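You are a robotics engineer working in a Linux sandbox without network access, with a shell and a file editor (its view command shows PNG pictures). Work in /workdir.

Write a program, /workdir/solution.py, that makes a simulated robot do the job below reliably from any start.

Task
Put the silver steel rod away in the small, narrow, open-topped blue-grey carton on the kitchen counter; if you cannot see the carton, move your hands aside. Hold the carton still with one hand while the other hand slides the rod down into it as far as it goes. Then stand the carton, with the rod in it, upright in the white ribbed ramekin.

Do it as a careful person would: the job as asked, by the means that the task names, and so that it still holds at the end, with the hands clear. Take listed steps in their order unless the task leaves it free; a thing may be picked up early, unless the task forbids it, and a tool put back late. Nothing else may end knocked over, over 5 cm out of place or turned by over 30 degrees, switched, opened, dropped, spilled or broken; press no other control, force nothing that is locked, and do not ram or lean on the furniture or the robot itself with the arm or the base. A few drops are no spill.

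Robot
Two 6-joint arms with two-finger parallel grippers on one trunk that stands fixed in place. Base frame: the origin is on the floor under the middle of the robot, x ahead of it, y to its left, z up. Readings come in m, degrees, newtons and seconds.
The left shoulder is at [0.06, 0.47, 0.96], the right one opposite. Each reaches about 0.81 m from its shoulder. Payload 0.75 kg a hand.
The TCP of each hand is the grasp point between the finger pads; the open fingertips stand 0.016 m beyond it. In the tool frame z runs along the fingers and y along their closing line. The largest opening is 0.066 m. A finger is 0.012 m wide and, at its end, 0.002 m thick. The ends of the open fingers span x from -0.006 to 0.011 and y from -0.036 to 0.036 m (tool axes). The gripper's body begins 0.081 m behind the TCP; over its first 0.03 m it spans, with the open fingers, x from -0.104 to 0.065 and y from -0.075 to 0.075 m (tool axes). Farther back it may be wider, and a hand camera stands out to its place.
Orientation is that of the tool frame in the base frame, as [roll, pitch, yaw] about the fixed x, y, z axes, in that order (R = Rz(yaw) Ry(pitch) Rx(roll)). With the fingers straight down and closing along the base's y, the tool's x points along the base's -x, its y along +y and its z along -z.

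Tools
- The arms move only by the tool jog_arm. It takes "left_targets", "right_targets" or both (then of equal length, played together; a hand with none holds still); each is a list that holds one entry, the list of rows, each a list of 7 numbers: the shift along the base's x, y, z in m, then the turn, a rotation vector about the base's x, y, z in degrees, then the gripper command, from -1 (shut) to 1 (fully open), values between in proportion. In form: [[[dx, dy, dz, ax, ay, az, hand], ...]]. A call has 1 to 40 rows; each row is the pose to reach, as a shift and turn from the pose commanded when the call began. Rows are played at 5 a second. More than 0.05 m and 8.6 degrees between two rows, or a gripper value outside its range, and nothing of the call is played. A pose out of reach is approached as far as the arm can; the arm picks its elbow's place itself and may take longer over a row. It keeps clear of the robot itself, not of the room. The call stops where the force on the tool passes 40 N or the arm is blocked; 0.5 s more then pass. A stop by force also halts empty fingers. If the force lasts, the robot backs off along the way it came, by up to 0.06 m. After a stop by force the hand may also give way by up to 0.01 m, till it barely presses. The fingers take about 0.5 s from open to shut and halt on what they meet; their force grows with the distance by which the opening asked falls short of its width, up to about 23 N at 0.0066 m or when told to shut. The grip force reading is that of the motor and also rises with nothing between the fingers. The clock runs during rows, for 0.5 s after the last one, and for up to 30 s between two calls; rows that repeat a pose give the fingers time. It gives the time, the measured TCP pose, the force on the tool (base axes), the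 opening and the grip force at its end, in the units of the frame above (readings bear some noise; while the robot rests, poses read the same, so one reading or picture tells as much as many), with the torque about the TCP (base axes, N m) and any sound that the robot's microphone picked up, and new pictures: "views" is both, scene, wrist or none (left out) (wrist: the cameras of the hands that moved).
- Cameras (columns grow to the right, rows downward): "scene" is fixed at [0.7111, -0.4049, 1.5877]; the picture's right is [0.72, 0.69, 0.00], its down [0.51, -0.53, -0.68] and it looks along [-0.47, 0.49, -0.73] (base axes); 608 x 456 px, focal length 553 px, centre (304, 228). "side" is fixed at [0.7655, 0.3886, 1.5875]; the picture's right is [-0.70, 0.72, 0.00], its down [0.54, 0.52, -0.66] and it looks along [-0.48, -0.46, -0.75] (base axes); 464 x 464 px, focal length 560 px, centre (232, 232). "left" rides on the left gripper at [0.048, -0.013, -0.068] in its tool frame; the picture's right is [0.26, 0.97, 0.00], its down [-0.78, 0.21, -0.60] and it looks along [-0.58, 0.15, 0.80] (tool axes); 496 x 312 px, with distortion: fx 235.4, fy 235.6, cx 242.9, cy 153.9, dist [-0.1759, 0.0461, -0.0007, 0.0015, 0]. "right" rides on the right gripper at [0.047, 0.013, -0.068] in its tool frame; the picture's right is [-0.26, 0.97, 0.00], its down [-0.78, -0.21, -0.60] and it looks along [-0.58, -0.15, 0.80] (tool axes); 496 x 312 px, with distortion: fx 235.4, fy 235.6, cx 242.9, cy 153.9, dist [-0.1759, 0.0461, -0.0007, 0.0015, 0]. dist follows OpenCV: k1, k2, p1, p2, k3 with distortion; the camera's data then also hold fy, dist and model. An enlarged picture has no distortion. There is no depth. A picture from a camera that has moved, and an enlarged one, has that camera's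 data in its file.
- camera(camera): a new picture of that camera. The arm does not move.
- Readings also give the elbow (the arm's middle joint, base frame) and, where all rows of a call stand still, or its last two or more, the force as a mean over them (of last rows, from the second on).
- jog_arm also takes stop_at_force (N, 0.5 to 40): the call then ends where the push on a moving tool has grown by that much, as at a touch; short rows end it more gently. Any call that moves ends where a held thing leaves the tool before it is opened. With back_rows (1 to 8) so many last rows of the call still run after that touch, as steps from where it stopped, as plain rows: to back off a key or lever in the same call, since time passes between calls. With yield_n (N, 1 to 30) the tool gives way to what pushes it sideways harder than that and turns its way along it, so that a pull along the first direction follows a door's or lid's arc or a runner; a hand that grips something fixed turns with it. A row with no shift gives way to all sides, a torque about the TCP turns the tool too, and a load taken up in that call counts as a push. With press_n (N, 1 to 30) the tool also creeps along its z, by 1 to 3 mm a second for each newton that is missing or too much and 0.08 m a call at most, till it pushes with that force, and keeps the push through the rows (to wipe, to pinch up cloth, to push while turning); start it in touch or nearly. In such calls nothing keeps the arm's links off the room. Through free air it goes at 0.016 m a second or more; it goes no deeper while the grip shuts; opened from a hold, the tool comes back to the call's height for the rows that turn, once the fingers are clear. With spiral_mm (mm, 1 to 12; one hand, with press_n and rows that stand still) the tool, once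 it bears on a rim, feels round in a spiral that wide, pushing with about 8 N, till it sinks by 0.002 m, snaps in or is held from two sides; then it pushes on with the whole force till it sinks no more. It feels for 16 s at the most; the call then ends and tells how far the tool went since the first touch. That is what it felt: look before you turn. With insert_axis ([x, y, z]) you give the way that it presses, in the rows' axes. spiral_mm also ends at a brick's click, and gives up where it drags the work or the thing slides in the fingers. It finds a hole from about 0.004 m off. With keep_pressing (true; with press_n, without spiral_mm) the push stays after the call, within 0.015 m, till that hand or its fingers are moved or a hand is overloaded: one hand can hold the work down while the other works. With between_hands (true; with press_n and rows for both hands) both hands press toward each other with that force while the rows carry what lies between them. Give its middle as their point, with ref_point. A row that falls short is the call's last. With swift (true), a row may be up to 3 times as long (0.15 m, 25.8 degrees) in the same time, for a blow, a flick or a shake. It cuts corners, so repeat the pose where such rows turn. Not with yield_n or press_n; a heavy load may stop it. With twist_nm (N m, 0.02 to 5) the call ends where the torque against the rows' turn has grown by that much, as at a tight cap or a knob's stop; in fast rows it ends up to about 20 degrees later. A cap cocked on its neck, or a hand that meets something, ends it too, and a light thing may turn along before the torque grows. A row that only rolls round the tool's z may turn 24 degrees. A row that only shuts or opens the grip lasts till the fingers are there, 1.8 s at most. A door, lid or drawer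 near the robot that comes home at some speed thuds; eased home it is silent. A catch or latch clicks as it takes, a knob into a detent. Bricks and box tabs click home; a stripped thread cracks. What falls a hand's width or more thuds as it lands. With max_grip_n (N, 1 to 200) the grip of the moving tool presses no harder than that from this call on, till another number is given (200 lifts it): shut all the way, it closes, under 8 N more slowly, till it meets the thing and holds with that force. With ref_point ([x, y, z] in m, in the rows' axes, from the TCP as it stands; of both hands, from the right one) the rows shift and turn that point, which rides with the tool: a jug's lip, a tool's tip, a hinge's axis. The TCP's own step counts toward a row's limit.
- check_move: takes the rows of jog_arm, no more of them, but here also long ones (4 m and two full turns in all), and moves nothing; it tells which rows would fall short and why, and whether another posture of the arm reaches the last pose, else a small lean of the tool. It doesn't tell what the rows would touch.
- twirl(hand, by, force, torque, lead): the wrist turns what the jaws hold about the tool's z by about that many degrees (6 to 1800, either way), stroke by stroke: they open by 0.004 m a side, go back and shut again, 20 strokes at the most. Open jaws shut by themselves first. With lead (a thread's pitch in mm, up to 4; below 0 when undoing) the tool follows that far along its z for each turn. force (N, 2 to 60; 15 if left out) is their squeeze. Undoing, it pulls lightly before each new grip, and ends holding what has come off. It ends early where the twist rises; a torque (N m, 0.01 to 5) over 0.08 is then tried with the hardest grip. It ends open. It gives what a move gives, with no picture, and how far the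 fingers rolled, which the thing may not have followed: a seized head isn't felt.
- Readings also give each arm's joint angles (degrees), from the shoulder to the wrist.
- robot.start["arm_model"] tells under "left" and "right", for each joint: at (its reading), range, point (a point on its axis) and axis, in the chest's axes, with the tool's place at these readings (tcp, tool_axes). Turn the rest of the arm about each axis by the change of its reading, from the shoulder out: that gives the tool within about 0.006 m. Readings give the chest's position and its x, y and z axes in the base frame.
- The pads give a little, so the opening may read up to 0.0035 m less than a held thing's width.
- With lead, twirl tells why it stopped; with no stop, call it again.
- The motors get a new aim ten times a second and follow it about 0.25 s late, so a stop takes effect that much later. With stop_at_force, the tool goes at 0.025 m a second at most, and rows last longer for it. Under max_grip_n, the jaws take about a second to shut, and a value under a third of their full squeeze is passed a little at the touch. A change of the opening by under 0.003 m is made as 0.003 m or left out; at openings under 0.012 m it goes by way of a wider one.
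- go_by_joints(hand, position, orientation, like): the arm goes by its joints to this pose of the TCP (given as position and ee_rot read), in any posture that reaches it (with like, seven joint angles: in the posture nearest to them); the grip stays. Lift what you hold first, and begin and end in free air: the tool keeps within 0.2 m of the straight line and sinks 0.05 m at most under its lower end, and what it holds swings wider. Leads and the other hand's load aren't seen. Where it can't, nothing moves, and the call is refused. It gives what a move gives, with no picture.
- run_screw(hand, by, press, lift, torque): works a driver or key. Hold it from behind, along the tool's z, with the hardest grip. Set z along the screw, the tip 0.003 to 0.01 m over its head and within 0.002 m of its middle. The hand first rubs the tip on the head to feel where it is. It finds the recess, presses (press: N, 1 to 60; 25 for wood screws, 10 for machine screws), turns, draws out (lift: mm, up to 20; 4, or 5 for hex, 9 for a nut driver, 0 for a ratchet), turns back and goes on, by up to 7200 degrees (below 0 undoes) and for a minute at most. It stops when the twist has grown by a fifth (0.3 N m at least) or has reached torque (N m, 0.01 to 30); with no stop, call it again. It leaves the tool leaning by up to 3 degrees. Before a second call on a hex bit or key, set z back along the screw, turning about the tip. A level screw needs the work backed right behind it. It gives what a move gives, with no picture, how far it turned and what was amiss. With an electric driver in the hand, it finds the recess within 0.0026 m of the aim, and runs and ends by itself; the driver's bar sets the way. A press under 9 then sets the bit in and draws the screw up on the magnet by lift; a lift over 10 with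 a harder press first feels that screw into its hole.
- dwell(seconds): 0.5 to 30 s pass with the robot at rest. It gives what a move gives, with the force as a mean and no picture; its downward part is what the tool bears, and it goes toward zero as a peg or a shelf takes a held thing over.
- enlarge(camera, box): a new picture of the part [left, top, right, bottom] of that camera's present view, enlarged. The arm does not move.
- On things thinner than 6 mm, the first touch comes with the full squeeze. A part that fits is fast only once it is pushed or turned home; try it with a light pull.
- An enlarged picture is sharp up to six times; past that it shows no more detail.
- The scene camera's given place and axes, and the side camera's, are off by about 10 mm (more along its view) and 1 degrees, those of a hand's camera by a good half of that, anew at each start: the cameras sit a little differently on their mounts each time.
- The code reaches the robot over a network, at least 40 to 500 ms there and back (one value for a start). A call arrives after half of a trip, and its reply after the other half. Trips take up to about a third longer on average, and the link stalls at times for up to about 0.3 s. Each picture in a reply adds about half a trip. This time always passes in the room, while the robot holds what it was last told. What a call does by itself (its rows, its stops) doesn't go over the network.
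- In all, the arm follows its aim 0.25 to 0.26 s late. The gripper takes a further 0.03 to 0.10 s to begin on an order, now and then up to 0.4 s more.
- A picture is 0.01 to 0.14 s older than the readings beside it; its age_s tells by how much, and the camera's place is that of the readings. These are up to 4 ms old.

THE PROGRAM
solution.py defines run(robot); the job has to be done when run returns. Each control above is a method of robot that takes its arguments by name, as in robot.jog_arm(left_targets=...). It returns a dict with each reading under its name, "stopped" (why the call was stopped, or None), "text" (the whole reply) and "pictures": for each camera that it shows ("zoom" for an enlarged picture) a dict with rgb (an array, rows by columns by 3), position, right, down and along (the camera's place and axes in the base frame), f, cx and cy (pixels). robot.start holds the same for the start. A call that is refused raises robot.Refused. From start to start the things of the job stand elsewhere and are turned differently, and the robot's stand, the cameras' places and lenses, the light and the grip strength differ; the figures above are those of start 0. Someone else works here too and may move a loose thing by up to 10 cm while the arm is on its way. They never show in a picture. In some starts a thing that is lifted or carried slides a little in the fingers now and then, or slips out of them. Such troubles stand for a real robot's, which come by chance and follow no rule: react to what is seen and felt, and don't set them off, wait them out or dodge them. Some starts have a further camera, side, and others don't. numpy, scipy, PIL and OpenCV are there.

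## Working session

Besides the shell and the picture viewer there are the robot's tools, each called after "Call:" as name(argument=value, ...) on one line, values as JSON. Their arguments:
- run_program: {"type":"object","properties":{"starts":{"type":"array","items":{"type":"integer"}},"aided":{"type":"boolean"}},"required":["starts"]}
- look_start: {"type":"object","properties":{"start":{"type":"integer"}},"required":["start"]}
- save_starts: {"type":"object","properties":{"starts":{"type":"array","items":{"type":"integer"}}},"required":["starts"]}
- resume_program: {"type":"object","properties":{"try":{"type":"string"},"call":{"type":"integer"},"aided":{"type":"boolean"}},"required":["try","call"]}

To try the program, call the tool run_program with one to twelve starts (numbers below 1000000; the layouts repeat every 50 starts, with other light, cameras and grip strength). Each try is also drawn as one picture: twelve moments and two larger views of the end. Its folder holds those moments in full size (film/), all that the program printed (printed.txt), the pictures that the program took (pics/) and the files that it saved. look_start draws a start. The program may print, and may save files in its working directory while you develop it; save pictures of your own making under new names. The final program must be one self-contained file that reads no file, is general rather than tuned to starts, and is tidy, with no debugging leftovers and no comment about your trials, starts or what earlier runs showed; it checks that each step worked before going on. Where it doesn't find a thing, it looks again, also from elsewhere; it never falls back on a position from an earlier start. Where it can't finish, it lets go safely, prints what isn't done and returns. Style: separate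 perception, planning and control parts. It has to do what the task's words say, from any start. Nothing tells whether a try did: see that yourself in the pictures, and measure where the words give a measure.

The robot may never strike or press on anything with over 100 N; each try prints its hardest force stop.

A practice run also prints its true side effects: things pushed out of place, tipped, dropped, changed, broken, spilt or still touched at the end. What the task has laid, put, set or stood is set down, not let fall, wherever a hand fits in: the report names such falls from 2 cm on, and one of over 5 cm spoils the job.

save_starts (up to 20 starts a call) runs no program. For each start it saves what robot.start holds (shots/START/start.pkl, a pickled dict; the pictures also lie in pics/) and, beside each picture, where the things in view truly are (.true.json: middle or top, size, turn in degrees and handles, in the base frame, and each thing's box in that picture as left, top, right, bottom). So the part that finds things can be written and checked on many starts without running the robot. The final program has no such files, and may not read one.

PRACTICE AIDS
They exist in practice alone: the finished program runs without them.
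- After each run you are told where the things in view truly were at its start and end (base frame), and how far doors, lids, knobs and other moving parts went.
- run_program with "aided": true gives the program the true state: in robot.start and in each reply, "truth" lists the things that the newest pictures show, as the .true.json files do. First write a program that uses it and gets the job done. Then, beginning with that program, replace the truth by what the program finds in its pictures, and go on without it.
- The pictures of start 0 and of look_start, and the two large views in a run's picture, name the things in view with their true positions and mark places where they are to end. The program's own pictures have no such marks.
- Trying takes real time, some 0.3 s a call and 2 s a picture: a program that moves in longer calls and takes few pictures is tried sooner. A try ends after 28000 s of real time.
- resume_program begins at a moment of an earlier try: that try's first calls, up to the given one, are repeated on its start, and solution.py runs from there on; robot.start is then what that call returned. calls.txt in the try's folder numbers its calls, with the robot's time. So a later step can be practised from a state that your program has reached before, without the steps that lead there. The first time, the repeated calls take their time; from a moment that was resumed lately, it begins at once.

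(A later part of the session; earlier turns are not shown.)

```bash
cd /workdir; cat src/p2b_things.py
```

```text
# ======================================================================================
# Perception: the three things
# ======================================================================================

# An outline tells what a thing should look like from an eye point, in the thing's own frame.
# Each row is a point, a direction and three weights: for a line in that direction, for blueness,
# and for a picture that does not change along that direction.

def marks(points, direction, line=0.0, blue=0.0, even=0.0):
    points = np.reshape(points, (-1, 3))
    return np.column_stack([points, np.broadcast_to(direction, points.shape),
                            np.broadcast_to([line, blue, even], (len(points), 3))])


def spaced(start, end, spacing=0.005):
    count = max(2, round(np.linalg.norm(end - start) / spacing))
    return start + np.outer((np.arange(count) + 0.5) / count, end - start)


def carton_outline(eye, _):
    half, middle = CARTON_SIZE / 2, CARTON_SIZE[2] / 2 * UP
    faces = {(axis, sign): sign * (eye - middle)[axis] > half[axis] for axis in range(3) for sign in (-1, 1)}
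    rows = []
    for axis, first, second in product(range(3), (-1, 1), (-1, 1)):
        a, b = (axis + 1) % 3, (axis + 2) % 3
        along, out = np.eye(3)[axis], first * np.eye(3)[a] + second * np.eye(3)[b]
        edge = spaced(middle + (out - along) * half, middle + (out + along) * half)
        shown = int(faces[a, first]) + int(faces[b, second])
        if shown == 1:
            aside = unit(np.cross(along, eye - edge[0]))
            aside *= 0.0012 * np.sign(aside @ out)
            rows += [marks(edge, along, line=1), marks(edge - aside, along, blue=1), marks(edge + aside, along, blue=-1)]
        elif shown == 2:
            rows.append(marks(edge, along, line=0.4))
    for axis, sign in product(range(2), (-1, 1)):
        along, out = np.eye(3)[1 - axis], sign * np.eye(3)[axis]
        if faces[axis, sign]:
            stripe = spaced((out - along) * half, (out + along) * half) + CARTON_STRIPE * UP
            rows.append(marks(stripe, along, line=1))
        if faces[2, 1]:
            lip = spaced((out - along) * (half - CARTON_LIP), (out + along) * (half - CARTON_LIP))
            rows.append(marks(lip + 2 * middle, along, line=0.6))
    return np.vstack(rows)


EV, CAP, NB = 1.0, 2.0, 1.0
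def rod_outline(eye, up):
    aside = unit(np.cross(UP, eye))

    def around(*degrees):
        return np.outer(np.sin(np.radians(degrees)), aside) + np.outer(np.cos(np.radians(degrees)), np.cross(aside, UP))

    def sky(normal):
        """Steel looks bluish where it mirrors the ceiling, and not where it mirrors the counter."""
        toward = unit(eye - ROD_LENGTH / 2 * UP)
        return np.clip(3 * (2 * (toward @ normal) * normal - toward) @ up, -NB, 1)

    heights = spaced(0 * UP, ROD_LENGTH * UP, 0.003)
    radii = np.interp(heights[:, 2], *ROD_PROFILE)[:, None]
    blue = np.mean([sky(out) for out in around(-20, 0, 20)])
    rows = [marks(heights + radii * out, UP, line=0.5, blue=0.35 * blue, even=EV) for out in around(-30, 30)]
    for side in (-aside, aside):
        rows += [marks(heights + 0.95 * radii * side, UP, line=1, blue=0.15 * max(blue, 0)),
                 marks(heights + (radii + 0.0015) * side, UP, line=-0.6, blue=-0.5 * max(blue, 0), even=-EV)]
    for end, out, radius in ((0, -1, ROD_PROFILE[1][0]), (ROD_LENGTH, 1, ROD_PROFILE[1][-1])):
        front = radius * around(-50, -23, 0, 23, 50) + end * UP
        for step in (0.002, 0.005, 0.008):
            rows += [marks(front + out * step * UP, UP, line=-0.7, blue=-0.3 * max(blue, 0)),
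                     marks(front - out * step * UP, UP, line=0.7, blue=0.3 * max(blue, 0))]
        facing = out * unit(eye - end * UP)[2]
        rim = around(*range(-60, 300 if facing > 0 else 61, 20))
        weight = radius / ROD_RADIUS * (1 + CAP * max(facing, 0))
        rows.append(marks(radius * rim + end * UP, np.cross(UP, rim), line=weight))
        if facing > 0.4:
            rows += [marks(0.55 * radius * rim + end * UP, np.cross(UP, rim), line=-0.5 * weight, even=0.5 * EV * weight),
                     marks((radius + 0.002) * rim + end * UP, np.cross(UP, rim), even=-0.5 * EV * weight)]
    return np.vstack(rows)


def ramekin_outline(eye, _):
    angles = np.radians(np.arange(0, 360, 6))
    out = np.column_stack([np.cos(angles), np.sin(angles), 0 * angles])
    along = np.cross(UP, out)
    near = out @ eye > RAMEKIN_RADIUS
    rim = (RAMEKIN_HEIGHT - 0.001) * UP
    rows = [marks((RAMEKIN_RADIUS * out + rim)[~near], along[~near], line=1),
            marks(RAMEKIN_MOUTH * out + rim, along, line=1),
            marks((RAMEKIN_FOOT * out + 0.002 * UP)[near], along[near], line=1),
            marks((RAMEKIN_RADIUS - 0.002) * out[~near] + rim, UP, blue=1),
            marks((RAMEKIN_RADIUS + 0.003) * out[~near] + rim, UP, blue=-1)]
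    return np.vstack(rows)


def evidence(view, outline, poses, softness):
    """How well each pose of an outline fits a view; `softness` is a blur in metres."""
    points = np.einsum("pij,nj->pni", poses[:, :3, :3], outline[:, :3]) + poses[:, None, :3, 3]
    pixels = view.project(points)
    ahead = view.project(points[0] + 1e-3 * outline[:, 3:6] @ poses[0, :3, :3].T) - pixels[0]
    angles = 2 * np.arctan2(ahead[:, 1], ahead[:, 0])
    line, blue, even = outline[:, 6:].T
    weights = np.column_stack([(line + even) * np.cos(angles), (line + even) * np.sin(angles), blue, -even])
    features = view.features(softness * view.scale(points[0].mean(0)))
    return np.einsum("pnc,nc->p", sample(features, pixels), weights)


@dataclass
class Fit:
    pose: np.ndarray
    quality: float  # share of the visible outline that the pictures confirm
    seen: float  # how many whole outlines the views show together

    @property
    def merit(self):
        return self.quality * self.seen / (self.seen + 0.3)


def fit(thing, views, guess, spread, axes=np.eye(3), reluctance=0.0, finest=0.0004):
    """The best pose near a guess.

    `spread` is the guess's doubt, as shifts and turns along the axes. With `reluctance`, each such
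    doubt of change has to be earned by so much more evidence.
    """
    random, spread = np.random.default_rng(0), np.array(spread, float)
    reach = np.array([1, 1, 1, *[thing.middle[2]] * 3])
    softness = max((spread * reach).max(), 2 * finest)
    pivot, change = frame(place(guess, thing.middle), axes), np.zeros(6)
    local = np.linalg.solve(pivot, guess)
    while True:
        changes = change + random.normal(size=(150, 6)) * np.minimum(spread, softness / reach)
        changes[0] = change
        poses = pivot @ twist(changes) @ local
        scores, seen, weight = 0, 0, 0
        for view in views:
            whole = thing.outline(np.linalg.solve(poses[0], view.pose)[:3, 3], poses[0, 2, :3])
            shown = whole[view.sees(place(poses[0], whole[:, :3]))]
            if len(shown) > len(whole) / 10:
                scores = scores + evidence(view, shown, poses, max(softness / 2, finest))
                seen += len(shown) / len(whole)
                weight += shown[:, 6:8].clip(0).sum()
        if not seen:
            return Fit(guess, 0.0, 0.0)
        ranks = np.argsort(scores / weight * seen - reluctance * np.abs(changes / (spread + 1e-9)).sum(1))
        if softness < finest:
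            return Fit(poses[ranks[-1]], scores[ranks[-1]] / weight, seen)
        change, softness = changes[ranks[-5:]].mean(0), 0.72 * softness


SEARCH_STEP = 2 * MAP_STEP
SEARCH_POINTS = MAP_POINTS[20:640:2, 180:1160:2]
KERNEL_Y, KERNEL_X = np.meshgrid(*[SEARCH_STEP * np.arange(-45, 46)] * 2)
KERNEL_RADIUS = np.hypot(KERNEL_X, KERNEL_Y)


def top_view(views, height):
    """The features on a level plane above the counter, averaged over the views that show it."""
    points = SEARCH_POINTS + np.float32(height * UP)
    total, count = 0, 0.5
    for view in views:
        seen = view.sees(points)[..., None]
        total = total + seen * features_of(sample(view.rgb, view.project(points)), view.tint)
        count = count + seen
    return np.float32(total / count)


def mean_over(image, region):
    return cv2.filter2D(image, -1, np.float32(region / region.sum()))


def peaks(response, count):
    highest = cv2.dilate(response, np.ones((21, 21), np.uint8))
    cells = np.argwhere((response == highest) & (response > 0.01))
    return [tuple(cell) for cell in cells[np.argsort(-response[tuple(cells.T)])[:count]]]


def carton_sightings(views):
    blue = top_view(views, 0.02)[..., 2].clip(0)
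    around = mean_over(blue, (KERNEL_RADIUS > 0.04) & (KERNEL_RADIUS < 0.07))
    response = mean_over(blue, KERNEL_RADIUS < 0.012) - 2 * around
    return [[standing(SEARCH_POINTS[cell], yaw) for yaw in range(0, 180, 45)] for cell in peaks(response, 3)]


def rod_sightings(views):
    top = top_view(views, ROD_RADIUS)
    headings, responses = np.radians(np.arange(0, 180, 5)), []
    for heading in headings:
        along = np.abs(KERNEL_X * np.cos(heading) + KERNEL_Y * np.sin(heading))
        aside = np.abs(KERNEL_Y * np.cos(heading) - KERNEL_X * np.sin(heading))
        lines = top @ np.float32([-np.cos(2 * heading), np.sin(2 * heading), 0, 0])
        lines = lines + top[..., 2].clip(0, 0.3)
        body = mean_over(lines, (along < ROD_LENGTH / 2) & (aside < ROD_RADIUS))
        beyond = mean_over(lines, (along > 0.065) & (along < 0.09) & (aside < ROD_RADIUS))
        beside = mean_over(lines, (along < ROD_LENGTH / 2) & (aside > 0.009) & (aside < 0.02))
        responses.append(body - beyond.clip(0) - beside.clip(0))
    best = headings[np.argmax(responses, 0)]
    return [[lying_rod(SEARCH_POINTS[cell], best[cell] + flip) for flip in (0, np.pi)]
            for cell in peaks(np.max(responses, 0), 5)]


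def lying_rod(middle, heading):
    axes = turn(2, heading) @ turn(1, np.pi / 2)
    return frame([*middle[:2], COUNTER_Z + ROD_RADIUS] - ROD_LENGTH / 2 * axes[:, 2], axes)


def ramekin_sightings(views):
    top = top_view(views, RAMEKIN_HEIGHT)
    ring = np.abs(KERNEL_RADIUS - (RAMEKIN_RADIUS + RAMEKIN_MOUTH) / 2) < 0.004
    angle = 2 * np.arctan2(KERNEL_Y, KERNEL_X)
    response = sum(cv2.filter2D(top[..., k], -1, np.float32(ring * wave / ring.sum()))
                   for k, wave in enumerate((np.cos(angle), -np.sin(angle))))
    return [[standing(SEARCH_POINTS[cell], 0)] for cell in peaks(response, 3)]


@dataclass(frozen=True, eq=False)
class Thing:
    name: str
    outline: callable
    sightings: callable  # for each place where it may be, some poses to try
    body: np.ndarray
    middle: np.ndarray


CARTON = Thing("carton", carton_outline, carton_sightings, CARTON_BODY, CARTON_SIZE[2] / 2 * UP)
ROD = Thing("rod", rod_outline, rod_sightings, ROD_BODY, ROD_LENGTH / 2 * UP)
RAMEKIN = Thing("ramekin", ramekin_outline, ramekin_sightings, RAMEKIN_BODY, RAMEKIN_HEIGHT / 2 * UP)


def sharpest(views, point, count=4):
    """The views that show a point best."""
    shown = [view for view in views if view.sees(point + 0.015 * UP)]
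    return sorted(shown, key=lambda view: -view.scale(point))[:count]


def on_counter(thing, shift, turning=0.15):
    """The doubt in the pose of a thing that rests on the counter."""
    return [shift, shift, 0, 0, 0, 0 if thing is RAMEKIN else turning]


IN_FINGERS = [0.006, 0.0015, 0.004, 0.015, 0.07, 0.015]  # along the tool's axes: a held thing slides and swings


def pinched(tool, pose):
    """Where a thing ends up once the fingers have centred and squared it."""
    local = np.linalg.solve(tool, pose)
    across = max(local[:3, 0], local[:3, 1], key=lambda axis: abs(axis[1]))
    square = Rotation.from_rotvec(np.cross(across * np.sign(across[1]), Y)).as_matrix()
    local = frame(PAD, square) @ frame(-PAD) @ local
    local[1, 3] = 0
    return tool @ local


def leaning_rods(carton):
    """The ways in which the rod may stand in the carton."""
    poses = []
    for foot, mouth, side in product((-0.008, 0, 0.008), (-0.007, 0, 0.007), (-0.002, 0.002)):
        tip = np.array([foot, -side, CARTON_FLOOR])
        down = unit(tip - [mouth, side, CARTON_SIZE[2]])
        across = unit(np.cross(Y, down))
        poses.append(carton @ frame(tip - ROD_LENGTH * down, np.column_stack([across, np.cross(down, across), down])))
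    return poses


def reversed_rod(pose):
    return pose @ frame(ROD_LENGTH * UP, turn(0, np.pi))


def best_fit(thing, views, guesses, spread):
    return max((fit(thing, views, guess, spread) for guess in guesses), key=lambda found: found.merit)


# ======================================================================================
# Perception: the rest of the counter
# ======================================================================================

def sort_pixels(view):
    """The pixels that show the counter's speckled stone, and those that show something dark or blue."""
    grey = blur(brightness(view.rgb), 0.8)
    speckle = np.abs(grey - blur(grey, 1.6))
    busy = cv2.medianBlur(np.uint8(np.minimum(4000 * speckle, 255)), 7) > 32
    grey, blue = blur(grey, 1.5), blur(blueness(view.rgb), 1.5) - view.tint
    stone = cv2.morphologyEx(np.uint8(busy & (blue < 0.08) & (grey > np.log(45))), cv2.MORPH_OPEN, np.ones((9, 9)))
    usual = np.median(grey[stone > 0]) if stone.any() else 0
    return np.dstack([stone, (grey < usual - 0.7) | ((blue > 0.25) & (grey < usual))])


def map_counter(views):
    """The x of the counter's front edge, and the feet of whatever stands tall on the counter."""
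    grid = MAP_POINTS[:620:10, 150:1150:10]
    points = grid[:, :, None] + np.outer([0, 0.05, 0.06, 0.07, 0.08, 0.09], UP)
    votes, count = 0, 0
    for view in views:
        seen = view.sees(points)[..., None]
        votes = votes + seen * sample(sort_pixels(view), view.project(points)).astype(int)
        count = count + seen
    bare = votes[:, :, 0, 0] >= 0.5 * count[:, :, 0, 0]
    foreign = (votes[:, :, 1:, 1] > np.maximum(1, 0.6 * count[:, :, 1:, 0])).any(2)
    front = grid[np.argmax(bare[:, 40:80].mean(1) > 0.6), 0, 0]
    return front, grid[foreign & ~bare & (grid[..., 0] > front + 0.03)]
```

```bash
cd /workdir; cat src/p3_planning.py
```

```text
# ======================================================================================
# Planning
# ======================================================================================

MIRROR = {"right": np.ones(6), "left": np.array([-1, 1, 1, -1, 1, -1])}
PARKED = {"left": np.radians([-5, -104, 88, 0, 106, 0]), "right": np.radians([-35, -104, 88, 0, 106, 0])}
# Right-arm postures that look down on the work area and between them turn every joint.
SURVEY = np.radians([[42, -76, 72, 0, 94, 42], [29, -51, 50, 52, 68, 130], [36, -66, 75, 58, 58, 35],
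                     [61, -66, 60, -30, 96, -2], [62, -50, 48, -48, 76, -125], [27, -52, 42, 27, 84, -150]])
# Joint limits, which also keep the elbow and the wrist from getting straight.
LOWEST, HIGHEST = np.radians([[-150, -130, 14, -160, 13, -172], [150, 30, 150, 160, 119, 172]])
COMFORT = np.radians([20, 20, 30, 30, 22, 25])
HOLD_HEIGHT, ROD_GRIP = 0.048, 0.032  # where the pads go: above the carton's base, below the rod's head
HOVER = 0.012
EASY = 3.0  # a plan that costs less is taken as it is


@dataclass
class World:
    """What the robot believes about the counter."""

    front: float
    clutter: np.ndarray
    poses: dict = field(default_factory=dict)

    def with_pose(self, thing, pose):
        """The world after a thing, with what is in it, has moved."""
        move = pose @ np.linalg.inv(self.poses[thing])
        return replace(self, poses=self.poses | {part: move @ self.poses[part] for part in self.group(thing)})

    def body(self, *things):
        return joined(*(placed(self.poses[thing], thing.body) for thing in things if thing in self.poses))

    def body_without(self, *things):
        return self.body(*(thing for thing in self.poses if thing not in things))

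    def group(self, thing):
        return (CARTON, ROD) if thing is CARTON and self.packed else (thing,)

    @property
    def rod_depth(self):
        """How far the rod reaches into the carton."""
        if CARTON not in self.poses or ROD not in self.poses:
            return 0
        ends = place(np.linalg.solve(self.poses[CARTON], self.poses[ROD]), [0 * UP, ROD_LENGTH * UP])
        end = ends[ends[:, 2].argmin()]
        within = (np.abs(end[:2]) < CARTON_SIZE[:2] / 2 + 0.002).all() and end[2] > -0.01
        return max(CARTON_SIZE[2] - end[2], 0) if within else 0

    @property
    def packed(self):
        return self.rod_depth > CARTON_DEPTH / 2

    @property
    def carton_stands(self):
        return CARTON in self.poses and tilt_of(self.poses[CARTON]) < 8

    @property
    def carton_in_ramekin(self):
        return (CARTON in self.poses and RAMEKIN in self.poses
                and np.linalg.norm((self.poses[CARTON] - self.poses[RAMEKIN])[:2, 3]) < RAMEKIN_MOUTH - 0.01)

    def undone(self):
        """The parts of the job that are still to do."""
        parts = {"the rod is not in the carton": self.packed,
                 "the carton does not stand upright in the ramekin": self.carton_stands and self.carton_in_ramekin}
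        return [text for text, done in parts.items() if not done]


def displacement(thing, before, after):
    """How far a thing has moved, at the point where that is most."""
    points = thing.body[:, :3]
    return np.linalg.norm(place(after, points) - place(before, points), axis=1).max()


def clutter_at(feet, world):
    """A body for the tall things with these feet, without those that belong to the job."""
    known = world.body_without()
    feet = feet[cdist(feet[:, :2], known[:, :2]).min(1) > 0.05]
    feet = np.unique(np.round(feet / 0.03), axis=0) * 0.03
    return joined(*(balls([x, y, COUNTER_Z + 0.03, 0.03], [x, y, COUNTER_Z + 0.16, 0.03], 4) for x, y, _ in feet))


def expected_places(world, thing):
    """Poses that a thing may well have, each with its doubt."""
    places = []
    if thing is ROD and CARTON in world.poses:
        upright = frame((CARTON_FLOOR + ROD_LENGTH) * UP, turn(0, np.pi))
        places.append((world.poses[CARTON] @ upright, [0.003, 0.003, 0.002, 0.04, 0.04, 0]))
    if thing in world.poses and not (thing is ROD and tilt_of(world.poses[ROD]) > 100):
        pose = world.poses[thing]
        if thing is CARTON and tilt_of(pose) < 30:
            floor = COUNTER_Z + RAMEKIN_FLOOR * world.carton_in_ramekin
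            pose = standing([*pose[:2, 3], floor], heading_of(pose[:3, 0]))
        elif thing is ROD:
            pose = lying_rod(place(pose, ROD.middle), np.radians(heading_of(pose[:3, 2])))
        places.append((pose, on_counter(thing, 0.008, 0.1)))
    return places


@dataclass
class Grasp:
    hand: str
    thing: Thing
    offset: np.ndarray  # the tool's pose in the frame of the thing
    width: float
    cost: float = 0.0
    origin: np.ndarray = None  # where the thing was taken from

    @property
    def opening(self):
        return self.width + 0.028


def straight(hand, poses):
    """Joint positions along straight moves of the tool from each pose to the next."""
    yield inverse(hand, poses[0])
    for start, end in zip(poses, poses[1:]):
        shift, rotation = difference(start, end)
        count = int(max(np.linalg.norm(shift) / 0.02, np.linalg.norm(rotation) / 0.15)) + 1
        for step in range(count):
            yield inverse(hand, blend(start, end, (step + 1) / count))


def strain(joints):
    """0 for an easy posture, more near the limits and infinite beyond them."""
    room = np.minimum(joints - LOWEST, HIGHEST - joints)
    return np.sum(np.maximum(0, 1 - room / COMFORT) ** 2) if room.min() > 0 else np.inf


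def path_cost(world, hand, path, opening, obstacles, between=joined(), load=joined(), margin=0.004):
    """The worst strain and tightness on a path. `between` may be between the fingers, `load` rides in them."""
    postures, worst = [], 0
    for joints in path:
        worst = max(worst, strain(joints))
        if worst == np.inf or (postures and np.abs(joints - postures[-1]).max() > 0.5):
            return np.inf
        postures.append(joints)
    least, near_clutter = np.inf, False
    for joints in postures[::-1]:
        body, held = arm_body(hand, joints, opening), placed(forward(hand, joints), load)
        height = (body[FINGERTIP_BALLS:, 2] - body[FINGERTIP_BALLS:, 3]).min() - COUNTER_Z
        least = min(least, height, gap(joined(body, held), obstacles), gap(body[FINGER_BALLS:], between))
        if least < margin or (held[:, 2] - held[:, 3]).min(initial=np.inf) < COUNTER_Z - 0.003:
            return np.inf
        near_clutter = near_clutter or gap(body, world.clutter) < 0
    return worst + max(0, 1 - (least - margin) / 0.012) ** 2 + 2 * near_clutter


def cheapest(options, limit=None):
    """Of pairs of a cost and a choice, the cheapest one, looking at `limit` possible ones at most."""
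    possible = islice((option for option in options if option[0] < np.inf), limit)
    return min(possible, key=lambda option: option[0], default=(np.inf, None))


def way_in(hand, pose):
    """Tool poses that lead to a grasp: high above it, close before it, and there."""
    near = shifted(pose, -0.045 * pose[:3, 2])
    inward = unit((SHOULDER[hand] - near[:3, 3]) * [1, 1, 0])
    return [shifted(near, 0.05 * UP + 0.012 * inward), near, pose]


def route(world, hand, start, end, opening, obstacles, load=joined()):
    """Joint positions that lead through free air from one posture to another, or None."""
    def raised(joints, height):
        pose = forward(hand, joints)
        return inverse(hand, shifted(pose, height * (UP + 0.5 * unit(SHOULDER[hand] - pose[:3, 3]))))

    def cost(corners):
        path = np.vstack([np.linspace(a, b, int(np.abs(a - b).max() / 0.08) + 2)
                          for a, b in zip([start, *corners], corners)])
        away = np.minimum(np.abs(path - start).max(1), np.abs(path - end).max(1)) > 0.12
        gaps = [clearance(joints) for joints in path[away]]
        return np.inf if min(gaps, default=1) < 0.008 else len(corners) + 200 * max(0, 0.03 - min(gaps, default=1))

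    def clearance(joints):
        body = joined(arm_body(hand, joints, opening), placed(forward(hand, joints), load))
        return min(gap(body, obstacles), (body[:, 2] - body[:, 3]).min() - COUNTER_Z,
                   max(gap(body, world.clutter), 0.01))

    home = SURVEY[0] * MIRROR[hand]
    detours = [[], [home], [raised(home, 0.06)]]
    for height in (0.04, 0.08):
        leave, arrive = raised(start, height), raised(end, height)
        detours += [[leave], [arrive], [leave, arrive], [leave, home, arrive]]
    return cheapest((cost([*detour, end]), [*detour, end]) for detour in detours
                    if all(strain(joints) < np.inf for joints in detour))[1]


def shapes_of_grasp(thing):
    """Ways to pinch a thing: the tool's pose in its frame, the width, and how little it is liked."""
    if thing is CARTON:
        for face, pitch, skew in product(range(0, 360, 90), (20, 25, 35, 45, 60, 75, 90, 105, 120, 135), (0, -18, 18)):
            offset = tool_pose(HOLD_HEIGHT * UP, face + skew, pitch) @ frame(-PAD)
            wide = face % 180 > 0
            yield offset, CARTON_SIZE[1 - wide], 0.2 * wide + 0.3 * (pitch == 20) + 0.3 * (pitch > 90) + abs(skew) / 8
    else:
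        for lean, flip in product((0, -15, 15, -30, 30, -45, 45), (np.pi, 0)):
            reach = FINGERTIP - ROD_RADIUS + 0.001 + abs(lean) * 0.00005
            offset = tool_pose(ROD_GRIP * UP, 0, lean) @ frame(axes=turn(2, flip)) @ frame([-PAD[0], 0, -reach])
            yield offset, 2 * ROD_RADIUS, abs(lean) / 30


def grasps(world, thing, hands=HANDS, suits=lambda offset: True, beside=joined()):
    """The possible grasps of a thing where it is, the best first."""
    found = []
    for hand, (offset, width, dislike) in product(hands, SHAPES_OF_GRASP[thing]):
        pose = world.poses[thing] @ offset
        if suits(offset) and abs(pose[2, 1]) < 0.7 and strain(inverse(hand, pose)) < np.inf:
            grasp = Grasp(hand, thing, offset, width)
            obstacles = joined(world.body_without(thing), beside)
            grasp.cost = dislike + path_cost(world, hand, straight(hand, way_in(hand, pose)), grasp.opening,
                                             obstacles, between=world.body(thing), margin=0.003)
            found.append(grasp)
    return sorted((grasp for grasp in found if grasp.cost < np.inf), key=lambda grasp: grasp.cost)


SHAPES_OF_GRASP = {thing: list(shapes_of_grasp(thing)) for thing in (CARTON, ROD)}


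def plan_carry(world, grasp, goal):
    """The cost and the tool poses of the lowest way to take a grasped thing to a goal and leave it."""
    hand, group = grasp.hand, world.group(grasp.thing)
    start, end = world.poses[grasp.thing] @ grasp.offset, goal @ grasp.offset
    if strain(inverse(hand, end)) == np.inf:
        return np.inf, None
    after = world.with_pose(grasp.thing, goal)
    leaving = path_cost(world, hand, straight(hand, way_in(hand, end)), grasp.opening,
                        after.body_without(*group), between=after.body(*group), margin=0.002)
    if leaving == np.inf:
        return np.inf, None
    load, obstacles = placed(np.linalg.inv(start), world.body(*group)), world.body_without(*group)
    floors = [(body[:, 2] - body[:, 3]).min() - COUNTER_Z for body in (world.body(*group), after.body(*group))]
    for height in (0.016, 0.036, RAMEKIN_HEIGHT + 0.013, 0.08):
        poses = [start, shifted(start, max(height - floors[0], 0) * UP),
                 shifted(end, max(height - floors[1], 0) * UP), end]
        across = path_cost(world, hand, straight(hand, poses[1:3]), grasp.width, obstacles, load=load, margin=0.008)
        if across < np.inf:
            down = path_cost(world, hand, straight(hand, poses[2:]), grasp.width, obstacles, load=load, margin=0.002)
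            shift, rotation = difference(start, end)
            effort = np.linalg.norm(shift) + 0.2 * np.linalg.norm(rotation) + 5 * height
            return max(leaving, across, down) + effort, poses[1:]
    return np.inf, None


def ramekin_goals(world):
    """Poses of the carton standing in the ramekin: in its middle, or a little nearer to the arm."""
    middle = world.poses[RAMEKIN][:3, 3] + RAMEKIN_FLOOR * UP
    nearer = 0.012 * unit((SHOULDER["right"] - middle) * [1, 1, 0])
    return [(cost, standing(middle + shift, yaw))
            for cost, shift in ((0, 0), (1.5, nearer)) for yaw in range(0, 360, 12)]


def plan_delivery(world, grasp, goals):
    """The cheapest carry to any of the goals, which come with a cost of their own."""
    def options():
        for extra, goal in goals:
            cost, poses = plan_carry(world, grasp, goal)
            yield cost + extra, (goal, poses)

    return cheapest(options())


def rod_in_carton(carton, heading, raised=0.0):
    """The rod's pose when it stands on its tip on the carton's floor, or so much higher."""
    floor = place(carton, CARTON_FLOOR * UP)
    axes = turn(2, np.radians(heading)) @ turn(0, np.pi)
    return frame(floor + (ROD_LENGTH + raised) * UP, axes)


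def way_down(carton, heading, offset):
    """Tool poses for the rod: off to the side, over the carton's mouth, and all the way down."""
    over = rod_in_carton(carton, heading, CARTON_DEPTH + HOVER) @ offset
    return [shifted(over, 0.015 * UP - 0.04 * over[:3, 2]), over, rod_in_carton(carton, heading) @ offset]


def plan_insertion(world, holder, offset):
    """The cost and the heading of the left hand's best way down past the holding arm's body."""
    carton, obstacles = world.poses[CARTON], joined(world.body(RAMEKIN), holder)

    def cost(heading):
        poses = way_down(carton, heading, offset)
        if strain(inverse("left", poses[-1])) == np.inf:
            return np.inf
        there = path_cost(world, "left", straight("left", poses), 2 * ROD_RADIUS, obstacles, between=world.body(CARTON))
        if there == np.inf:
            return np.inf
        back = straight("left", way_in("left", poses[-1]))
        return max(there, path_cost(world, "left", back, 2 * ROD_RADIUS + 0.028, obstacles))

    return cheapest((cost(heading), heading) for heading in range(-165, 60, 15))


def hold_suits(offset):
    """A hold has to come from the side, to leave the carton's mouth free."""
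    return offset[2, 2] > -0.45


def rod_grasp_suits(offset):
    """With the rod upright, the hand has to point level or a little down, with its camera below."""
    return offset[2, 0] > 0.8 and offset[2, 2] > -0.3


def plan_packing(world):
    """The cost and the best pair of grasps to hold the carton where it stands and put the rod in."""
    def options():
        for hold in grasps(world, CARTON, ["right"], hold_suits)[:3]:
            holder = arm_body("right", inverse("right", world.poses[CARTON] @ hold.offset), hold.width)
            for pick in grasps(world, ROD, ["left"], rod_grasp_suits, holder)[:1]:
                cost, heading = plan_insertion(world, holder, pick.offset)
                if cost < np.inf:
                    packed = replace(world, poses=world.poses | {ROD: rod_in_carton(world.poses[CARTON], heading)})
                    delivery = plan_delivery(packed, hold, ramekin_goals(world))[0]
                    yield hold.cost + pick.cost + cost + min(delivery, 4), (hold, pick)

    if not world.carton_stands or world.carton_in_ramekin:
        return np.inf, None
    return cheapest(options())


def plan_direct(world, thing, goals):
    """The cost and the best grasp to take a thing straight to any of the goals."""
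    ways = [grasp for hand in HANDS for grasp in grasps(world, thing, [hand])[:12]]
    return cheapest((grasp.cost + plan_delivery(world, grasp, goals)[0], grasp) for grasp in ways)


def free_spots(world, thing):
    """Clear places on the counter for a thing, first those where the arms work with most ease."""
    obstacles, spots = joined(world.body_without(*world.group(thing)), world.clutter), []
    for x, y in product(world.front + np.arange(0.09, 0.28, 0.03), np.arange(-0.11, 0.3, 0.03)):
        if thing is CARTON:
            spots += [(np.hypot(x - 0.47, y - 0.04) + abs(yaw - 80) / 600, standing([x, y, COUNTER_Z], yaw))
                      for yaw in (30, 55, 80, 105)]
        else:
            spots.append((np.hypot(x - 0.44, y - 0.20), lying_rod([x, y], np.pi)))
    spots.sort(key=lambda spot: spot[0])
    return [pose for _, pose in spots if gap(placed(pose, thing.body), obstacles) > 0.04]


def plan_move(world, thing, outlook):
    """The cost, the grasp and the goals of the best move to a spot whose outlook is a low cost."""
    def options():
        for spot in free_spots(world, thing)[:40]:
            later = outlook(world.with_pose(thing, spot))
            if later < np.inf:
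                goals = [(0, spot), (0, spot @ frame(axes=turn(2, np.pi)))]
                cost, grasp = plan_direct(world, thing, goals)
                yield cost + later, (grasp, goals)

    return cheapest(options(), limit=4) if grasps(world, thing) else (np.inf, None)


def plan_next(world):
    """The name of the skill to use next and its arguments, or None."""
    def delivery(after):
        return plan_direct(after, CARTON, ramekin_goals(after))

    def packing(after):
        return plan_packing(after)[0]

    def picking(after):
        return min((grasp.cost for grasp in grasps(after, ROD, ["left"], rod_grasp_suits)), default=np.inf)

    if world.packed:
        cost, grasp = delivery(world)
        direct, moves = ("deliver", [grasp]), [(CARTON, lambda after: delivery(after)[0])]
    else:
        cost, pair = plan_packing(world)
        direct, moves = ("pack", pair), [(CARTON, packing), (ROD, packing), (ROD, picking)]
    for thing, outlook in moves if cost > EASY else []:
        total, move = plan_move(world, thing, outlook)
        if total < cost and (outlook is not picking or cost == np.inf):
            return "move", move
    return direct if cost < np.inf else None
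```

```bash
cd /workdir; cat src/p4_control.py src/p5_job.py
```

```text
# ======================================================================================
# Control: the arms and cameras
# ======================================================================================

class Mishap(Exception):
    """A step did not work out; the robot has to look again and replan."""


# Largest step from one row to the next, in metres at the TCP and radians at any joint, and the most steps in a call.
FAST, GENTLE, SLOW = (0.035, 0.12, 22), (0.016, 0.07, 8), (0.005, 0.03, 8)


class Arm:
    """Moves one arm to true, calibrated poses and makes up for the friction in its joints."""

    DEAD_BAND = np.radians([0.16, 1.15, 0.35, 0.17, 0.22, 0.10])
    REVERSAL = np.radians(0.08)

    def __init__(self, rig, hand):
        self.rig, self.hand = rig, hand
        self.grip = 1.0
        self.leaning = 0.0  # how far the command lies below the hand, to press it down

    @property
    def read_joints(self):
        return inverse(self.hand, read_pose(self.rig.reply, self.hand))

    @property
    def joints(self):
        return self.read_joints + self.rig.calibration.joint_errors(self.hand)

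    @property
    def pose(self):
        return forward(self.hand, self.joints)

    @property
    def width(self):
        return self.rig.reply[f"{self.hand}_gripper_width"]

    @property
    def body(self):
        return arm_body(self.hand, self.joints, self.width)

    def jog(self, rows, **options):
        rows = [[float(value) for value in [*row, self.grip]] for row in rows]
        return self.rig.call("jog_arm", **{f"{self.hand}_targets": [rows]}, **options)

    def follow(self, path, pace):
        """Pass through joint positions, in legs that each set out from where the arm has really got to."""
        corners = np.array([self.joints, *path])
        tools = np.array([forward(self.hand, joints)[:3, 3] for joints in corners])
        lengths = np.maximum(np.linalg.norm(np.diff(tools, axis=0), axis=1) / pace[0],
                             np.abs(np.diff(corners, axis=0)).max(1) / pace[1])
        marks = np.r_[0, np.cumsum(lengths + 1e-9)]
        ends = np.linspace(0, marks[-1], int(marks[-1] / pace[2]) + 2)
        for first, last in zip(ends, ends[1:]):
            share = np.linspace(0, 1, int(1.3 * (last - first)) + 3)[1:]
            share = (share + (1 - np.cos(np.pi * share)) / 2) / 2
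            self.play(np.column_stack([np.interp(first + share * (last - first), marks, joint) for joint in corners.T]))

    def play(self, steps):
        """Lead each joint by its dead band while it moves; at rest it would creep on, so end without."""
        aims, lead, last = [self.joints], np.zeros(6), self.joints
        for joints in [*steps, steps[-1], steps[-1]]:
            lead = np.clip(lead + (joints - last) / self.REVERSAL, -1, 1)
            aims.append(joints + self.DEAD_BAND * lead)
            last = joints
        errors = self.rig.calibration.joint_errors(self.hand)
        commands = [forward(self.hand, joints - errors) for joints in [*aims, last]]
        poses = []
        for before, command in zip(commands, commands[1:]):
            shift, rotation = difference(before, command)
            parts = int(max(np.linalg.norm(shift) / 0.048, np.linalg.norm(rotation) / 0.145)) + 1
            poses += [blend(before, command, (part + 1) / parts) for part in range(parts)]
        poses.insert(0, shifted(commands[0], -self.leaning * UP))
        self.leaning = 0.0
        for first in range(0, len(poses) - 1, 40):
            moves = [difference(poses[first], pose) for pose in poses[first + 1:first + 41]]
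            stopped = self.jog([[*shift, *np.degrees(rotation)] for shift, rotation in moves])["stopped"]
            if stopped:
                raise Mishap(f"the {self.hand} arm was stopped: {stopped}")

    def slide(self, pose, pace=GENTLE):
        """Move in a straight line."""
        self.follow(list(straight(self.hand, [self.pose, pose]))[1:], pace)

    def settle(self, pose, tolerance=0.0015, point=PAD, tries=4):
        """Correct the pose until a point of the tool frame is within the tolerance of its place."""
        for _ in range(tries):
            miss = np.linalg.norm(place(self.pose, point) - place(pose, point))
            if miss < tolerance and np.linalg.norm(difference(self.pose, pose)[1]) < 12 * tolerance:
                return
            self.slide(pose, SLOW)

    def feel_down(self, pose, beyond=0.014):
        """Go down to a pose in steps until something bears the hand. Returns how far above it that was."""
        pressed = 0.0
        while (above := self.pose[2, 3] - pose[2, 3]) > -beyond:
            step = 0.004 if pressed > 0.005 else np.clip(above - 0.006, 0.004, 0.016)
            aim = shifted(pose, (above - step) * UP)
            self.slide(aim, SLOW)
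            short = self.pose[2, 3] - aim[2, 3]
            pressed = pressed + short if short > 0.0016 else 0.0
            if pressed > 0.006 and step - short < 0.0016:
                self.jog([[0, 0, pressed, 0, 0, 0]])
                return above - step + short
        return above

    def lean(self, depth):
        """Bear down lightly until the next move."""
        self.leaning += depth
        self.jog([[0, 0, -depth, 0, 0, 0]])

    def open(self, width=MAX_OPENING):
        self.grip = 2 * min(width, MAX_OPENING) / MAX_OPENING - 1
        self.jog(np.zeros((2, 6)))

    def close(self, force):
        self.grip = -1.0
        self.jog(np.zeros((3, 6)), max_grip_n=force)


class Rig:
    """The robot: its latest readings, its arms and its calibrated cameras."""

    def __init__(self, robot):
        self.robot, self.reply = robot, robot.start
        self.calibration = Calibration()
        self.arms = {hand: Arm(self, hand) for hand in HANDS}

    def call(self, tool, **arguments):
        try:
            reply = getattr(self.robot, tool)(**arguments)
        except self.robot.Refused as refusal:
            raise Mishap(f"{tool} was refused: {refusal}") from refusal
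        if "left_position" in reply:
            self.reply = reply
        return reply

    def calibrated(self, picture, camera):
        arms = {hand: (arm.read_joints, arm.width) for hand, arm in self.arms.items()}
        return self.calibration.apply(View(picture, camera, arms))

    def view(self, camera):
        return self.calibrated(self.call("camera", camera=camera)["pictures"][camera], camera)

    def zoom(self, body, margin=0.02):
        """Enlarged scene views of a body: one, or none where the camera does not cover it."""
        wide = self.calibrated(self.robot.start["pictures"]["scene"], "scene")
        pixels = wide.project(body[:, :3])
        if not wide.inside(pixels).any():
            return []
        size = np.array(wide.rgb.shape[1::-1])
        border = (margin + body[:, 3].max()) * wide.scale(body[:, :3].mean(0))
        half = size * np.clip(((np.ptp(pixels, axis=0) / 2 + border) / size).max(), 1 / 12, 1 / 2)
        middle = np.clip((pixels.min(0) + pixels.max(0)) / 2, half, size - half)
        box = [int(round(value)) for value in (*(middle - half), *(middle + half))]
        return [self.calibrated(self.call("enlarge", camera="scene", box=box)["pictures"]["zoom"], "scene")]


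# ======================================================================================
# Control: looking, handling and the job
# ======================================================================================

RECOGNISED = 0.24  # least merit of a fit that counts as the thing
GRIP_FORCE = {CARTON: 14, ROD: 200}
ATTEMPTS = 6


class Body:
    """Moves the arms through free air, among the things it knows and with what it holds."""

    def __init__(self, robot):
        self.rig = Rig(robot)
        self.arms = self.rig.arms
        self.held = {}  # the grasp of each hand that holds something
        self.known = World(front=0.0, clutter=joined())

    @property
    def world(self):
        for hand, grasp in self.held.items():
            self.known = self.known.with_pose(grasp.thing, self.arms[hand].pose @ np.linalg.inv(grasp.offset))
        return self.known

    def other(self, arm):
        return self.arms["left" if arm.hand == "right" else "right"]

    def travel(self, arm, joints):
        world = self.world
        carried = world.group(self.held[arm.hand].thing) if arm.hand in self.held else ()
        obstacles = joined(world.body_without(*carried), self.other(arm).body)
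        load = placed(np.linalg.inv(arm.pose), world.body(*carried))
        path = route(world, arm.hand, arm.joints, joints, arm.width, obstacles, load)
        if path is None:
            raise Mishap(f"the {arm.hand} arm has no free way")
        arm.follow(path, GENTLE if carried else FAST)

    def park(self, arm):
        """Draw an empty hand back from whatever is near it and put it aside."""
        if np.abs(arm.joints - PARKED[arm.hand]).max() < 0.1:
            return
        if gap(arm.body, self.world.body_without()) < 0.025 or arm.pose[2, 3] < COUNTER_Z + 0.07:
            high, near, _ = way_in(arm.hand, arm.pose)
            arm.slide(near)
            arm.slide(high)
        self.travel(arm, PARKED[arm.hand])


class Observer(Body):
    """Keeps what is known about the things up to date."""

    def survey(self):
        """Calibrate cameras and arms against each other and map the counter."""
        calibration = self.rig.calibration
        views = self.tour()
        calibration.learn(views[0], views[1:])
        if min(calibration.matched(hand) for hand in HANDS) < 4:
            raise Mishap("too few pictures of the counter could be matched")
        self.known.front, feet = map_counter(views)
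        return feet

    def tour(self):
        """A scene view and views of the counter from each free hand."""
        views = []
        for arm in (arm for arm in self.arms.values() if not self.held):
            postures = SURVEY * MIRROR[arm.hand]
            for joints in postures:
                arm.follow([joints], FAST)
                views.append(self.rig.view(arm.hand))
            arm.follow([postures[0], PARKED[arm.hand]], FAST)
        return [self.rig.view("scene"), *views]

    def pictures_of(self, thing, pose, hands=(), views=()):
        """Close views of a place, in which the other things hide what lies behind them."""
        views = [*views, *self.rig.zoom(placed(pose, thing.body)), *(self.rig.view(hand) for hand in hands)]
        return [view.behind(self.world.body_without(thing)) for view in views]

    def search(self, thing, views):
        """The best fit at the places where a thing is expected or the views show something like it."""
        def examine(guesses, spread):
            close = sharpest([view for view in views if view.name in HANDS], place(guesses[0], thing.middle), 3)
            return best_fit(thing, self.pictures_of(thing, guesses[0], views=close), guesses, spread)

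        for guess, spread in expected_places(self.world, thing):
            found = examine([guess], spread)
            if found.merit > (RECOGNISED if tilt_of(guess) < 150 else 0.13):
                found.quality = max(found.quality, 0.5)
                return found
        spread = on_counter(thing, 0.016 if thing is CARTON else 0.005, 0.4 if thing is CARTON else 0.05)
        rough = [best_fit(thing, sharpest(views, place(guesses[0], thing.middle)), guesses, spread)
                 for guesses in thing.sightings(views)]
        rough = [found.pose for found in sorted(rough, key=lambda found: -found.merit)[:2]]
        return max((examine([pose, reversed_rod(pose)] if thing is ROD else [pose], on_counter(thing, 0.004))
                    for pose in rough), key=lambda found: found.merit, default=Fit(np.eye(4), 0, 0))

    def find(self, *things):
        """Locate things with the scene camera and, where it fails, with the hand cameras."""
        views = [self.rig.view("scene")]
        for thing in things:
            found = self.search(thing, views)
            if found.merit < RECOGNISED and len(views) == 1:
                views = self.tour()
                found = self.search(thing, views)
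            if found.merit < RECOGNISED:
                raise Mishap(f"the {thing.name} is not to be seen")
            self.world.poses[thing] = found.pose

    def confirm(self, thing, arm):
        """Look at a resting thing from close by. Returns by how much it lies elsewhere than was thought."""
        pose = self.world.poses[thing]
        views = self.pictures_of(thing, pose, [arm.hand])
        found = fit(thing, views, pose, on_counter(thing, 0.006, 0.08))
        if found.seen < 0.2:
            return 0.0
        if found.merit < RECOGNISED:
            raise Mishap(f"the {thing.name} is no longer where it was")
        if thing is ROD and fit(ROD, views, reversed_rod(found.pose), on_counter(ROD, 0.003, 0.02)).merit > found.merit + 0.03:
            found.pose = reversed_rod(found.pose)
        self.known = self.world.with_pose(thing, found.pose)
        return displacement(thing, pose, found.pose)

    def check_hold(self, arm, *helpers):
        """Measure a held thing in the fingers. Returns by how much it has slid."""
        grasp = self.held[arm.hand]
        if arm.width < grasp.width - 0.005:
            raise Mishap(f"the {grasp.thing.name} has slipped out of the fingers")
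        pose = self.world.poses[grasp.thing]
        views = self.pictures_of(grasp.thing, pose, [arm.hand, *(helper.hand for helper in helpers)])
        found = fit(grasp.thing, views, pose, IN_FINGERS, arm.pose[:3, :3], reluctance=0.015)
        if found.merit < RECOGNISED:
            return 0.0
        grasp.offset = np.linalg.solve(found.pose, arm.pose)
        return displacement(grasp.thing, pose, found.pose)


class Worker(Observer):
    """The skills, and the job that is made of them."""

    def take(self, grasp):
        """Close the fingers on a thing, looking at it once more before each part of the approach."""
        arm, thing = self.arms[grasp.hand], grasp.thing

        def stages():
            return way_in(arm.hand, self.world.poses[thing] @ grasp.offset)

        arm.open(grasp.opening)
        self.travel(arm, inverse(arm.hand, stages()[0]))
        for stage in (1, 2):
            if self.confirm(thing, arm) > 0.012:
                raise Mishap(f"the {thing.name} is not where it was thought to be")
            arm.slide(blend(arm.pose, stages()[stage], 0.75))
            arm.slide(stages()[stage], SLOW)
        arm.settle(stages()[2])
        arm.close(GRIP_FORCE[thing])
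        if not grasp.width - (0.0023 if thing is ROD else 0.0045) < arm.width < grasp.width + 0.002:
            if thing is ROD and arm.width > 0.005:
                self.world.poses[ROD] = reversed_rod(self.world.poses[ROD])
            raise Mishap(f"the fingers did not get the {thing.name} as planned")
        pose = pinched(arm.pose, self.world.poses[thing])
        found = fit(thing, self.pictures_of(thing, pose, [arm.hand]), pose, on_counter(thing, 0.002, 0.02), reluctance=0.01)
        pose = found.pose if found.merit > RECOGNISED else pose
        self.held[arm.hand] = replace(grasp, offset=np.linalg.solve(pose, arm.pose), origin=pose)

    def let_go(self, arm):
        """Open the fingers a little, then wide, and withdraw the hand."""
        self.known, _ = self.world, self.held.pop(arm.hand, None)
        if arm.grip == -1:
            width = arm.width
            arm.open(width + 0.008)
            arm.open(width + 0.028)
        self.park(arm)

    def carry(self, arm, goals, target=None):
        """Set a held thing down at the best of the goals, replanning if it slides or its target moves."""
        grasp = self.held[arm.hand]
        for _ in range(5):
            if target:
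                self.find(target)
            plan = plan_delivery(self.world, grasp, goals(self.world))[1]
            if plan is None:
                raise Mishap(f"there is no way to carry the {grasp.thing.name}")
            goal, (*stages, _) = plan
            for stage in stages:
                arm.slide(stage)
                if self.check_hold(arm) > 0.005 or (target and self.has_moved(target, arm)):
                    break
            else:
                if abs(arm.feel_down(goal @ grasp.offset)) > 0.008:
                    raise Mishap(f"the {grasp.thing.name} did not touch down where it should")
                return self.let_go(arm)
        raise Mishap(f"the {grasp.thing.name} does not stay put in the fingers")

    def has_moved(self, thing, arm):
        try:
            return self.confirm(thing, arm) > 0.006
        except Mishap:
            return True

    def insert(self):
        """Turn the rod upright over the held carton and slide it down until it stands on the floor."""
        left, right = self.arms["left"], self.arms["right"]
        grasp = self.held["left"]

        def stages():
            heading = plan_insertion(self.world, right.body, grasp.offset)[1]
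            if heading is None:
                raise Mishap("the rod cannot be brought over the carton")
            return way_down(self.world.poses[CARTON], heading, grasp.offset)

        left.slide(shifted(left.pose, 0.03 * UP))
        self.check_hold(left)
        self.travel(left, inverse("left", stages()[0]))
        self.check_hold(right)
        self.check_hold(left, right)
        for aside in ([0, 0, 0], [0, 0, 0], 0.003 * Y, -0.003 * Y, 0.006 * X, -0.006 * X):
            for _ in range(3):
                _, over, home = (shifted(pose, self.world.poses[CARTON][:3, :3] @ aside) for pose in stages())
                left.slide(over, SLOW)
                left.settle(over, point=place(np.linalg.inv(grasp.offset), ROD_LENGTH * UP))
                if self.check_hold(left, right) < 0.003:
                    break
            if left.feel_down(home) < 0.006:
                return
            left.slide(over, SLOW)
            self.check_hold(left, right)
        raise Mishap("the rod does not go into the carton")

    def pack(self, hold, pick):
        """Hold the carton, put the rod in, and take both to the ramekin."""
        left, right = self.arms["left"], self.arms["right"]
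        self.take(hold)
        right.lean(0.005)
        self.take(pick)
        self.insert()
        self.let_go(left)
        guess, spread = expected_places(self.world, ROD)[0]
        found = fit(ROD, self.pictures_of(ROD, guess, ["right"]), guess, spread)
        if found.merit < 0.15:
            raise Mishap("the rod is not to be seen in the carton")
        self.world.poses[ROD] = found.pose
        self.carry(right, ramekin_goals, RAMEKIN)

    def deliver(self, grasp):
        self.take(grasp)
        self.carry(self.arms[grasp.hand], ramekin_goals, RAMEKIN)

    def move(self, grasp, goals):
        self.take(grasp)
        self.carry(self.arms[grasp.hand], lambda world: goals)

    def put_back(self, arm):
        """Set a held thing down where it was taken from."""
        grasp = self.held[arm.hand]
        down = grasp.origin @ grasp.offset
        if displacement(grasp.thing, grasp.origin, self.world.poses[grasp.thing]) > 0.01:
            arm.slide(shifted(arm.pose, max(0.0, COUNTER_Z + 0.1 - arm.pose[2, 3]) * UP))
            self.travel(arm, inverse(arm.hand, shifted(down, 0.03 * UP)))
            arm.feel_down(down)

    def withdraw(self):
        """Put down what the hands hold and move them aside."""
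        for arm in self.arms.values():
            if arm.hand in self.held and arm.width > self.held[arm.hand].width - 0.005:
                self.put_back(arm)
            self.let_go(arm)

    def work(self):
        feet = None
        for _ in range(ATTEMPTS):
            try:
                self.withdraw()
                feet = self.survey() if feet is None else feet
                self.find(RAMEKIN, CARTON, ROD)
                self.known.clutter = clutter_at(feet, self.world) if not len(self.known.clutter) else self.known.clutter
                if not self.world.undone():
                    return print("The rod is in the carton, and the carton stands in the ramekin.")
                step = plan_next(self.world)
                if step is None:
                    raise Mishap("the things lie where the hands cannot work with them")
                getattr(self, step[0])(*step[1])
            except Mishap as mishap:
                print(f"Trouble: {mishap}.")
        print("Not done:", ", ".join(self.world.undone()))


def run(robot):
    Worker(robot).work()
```

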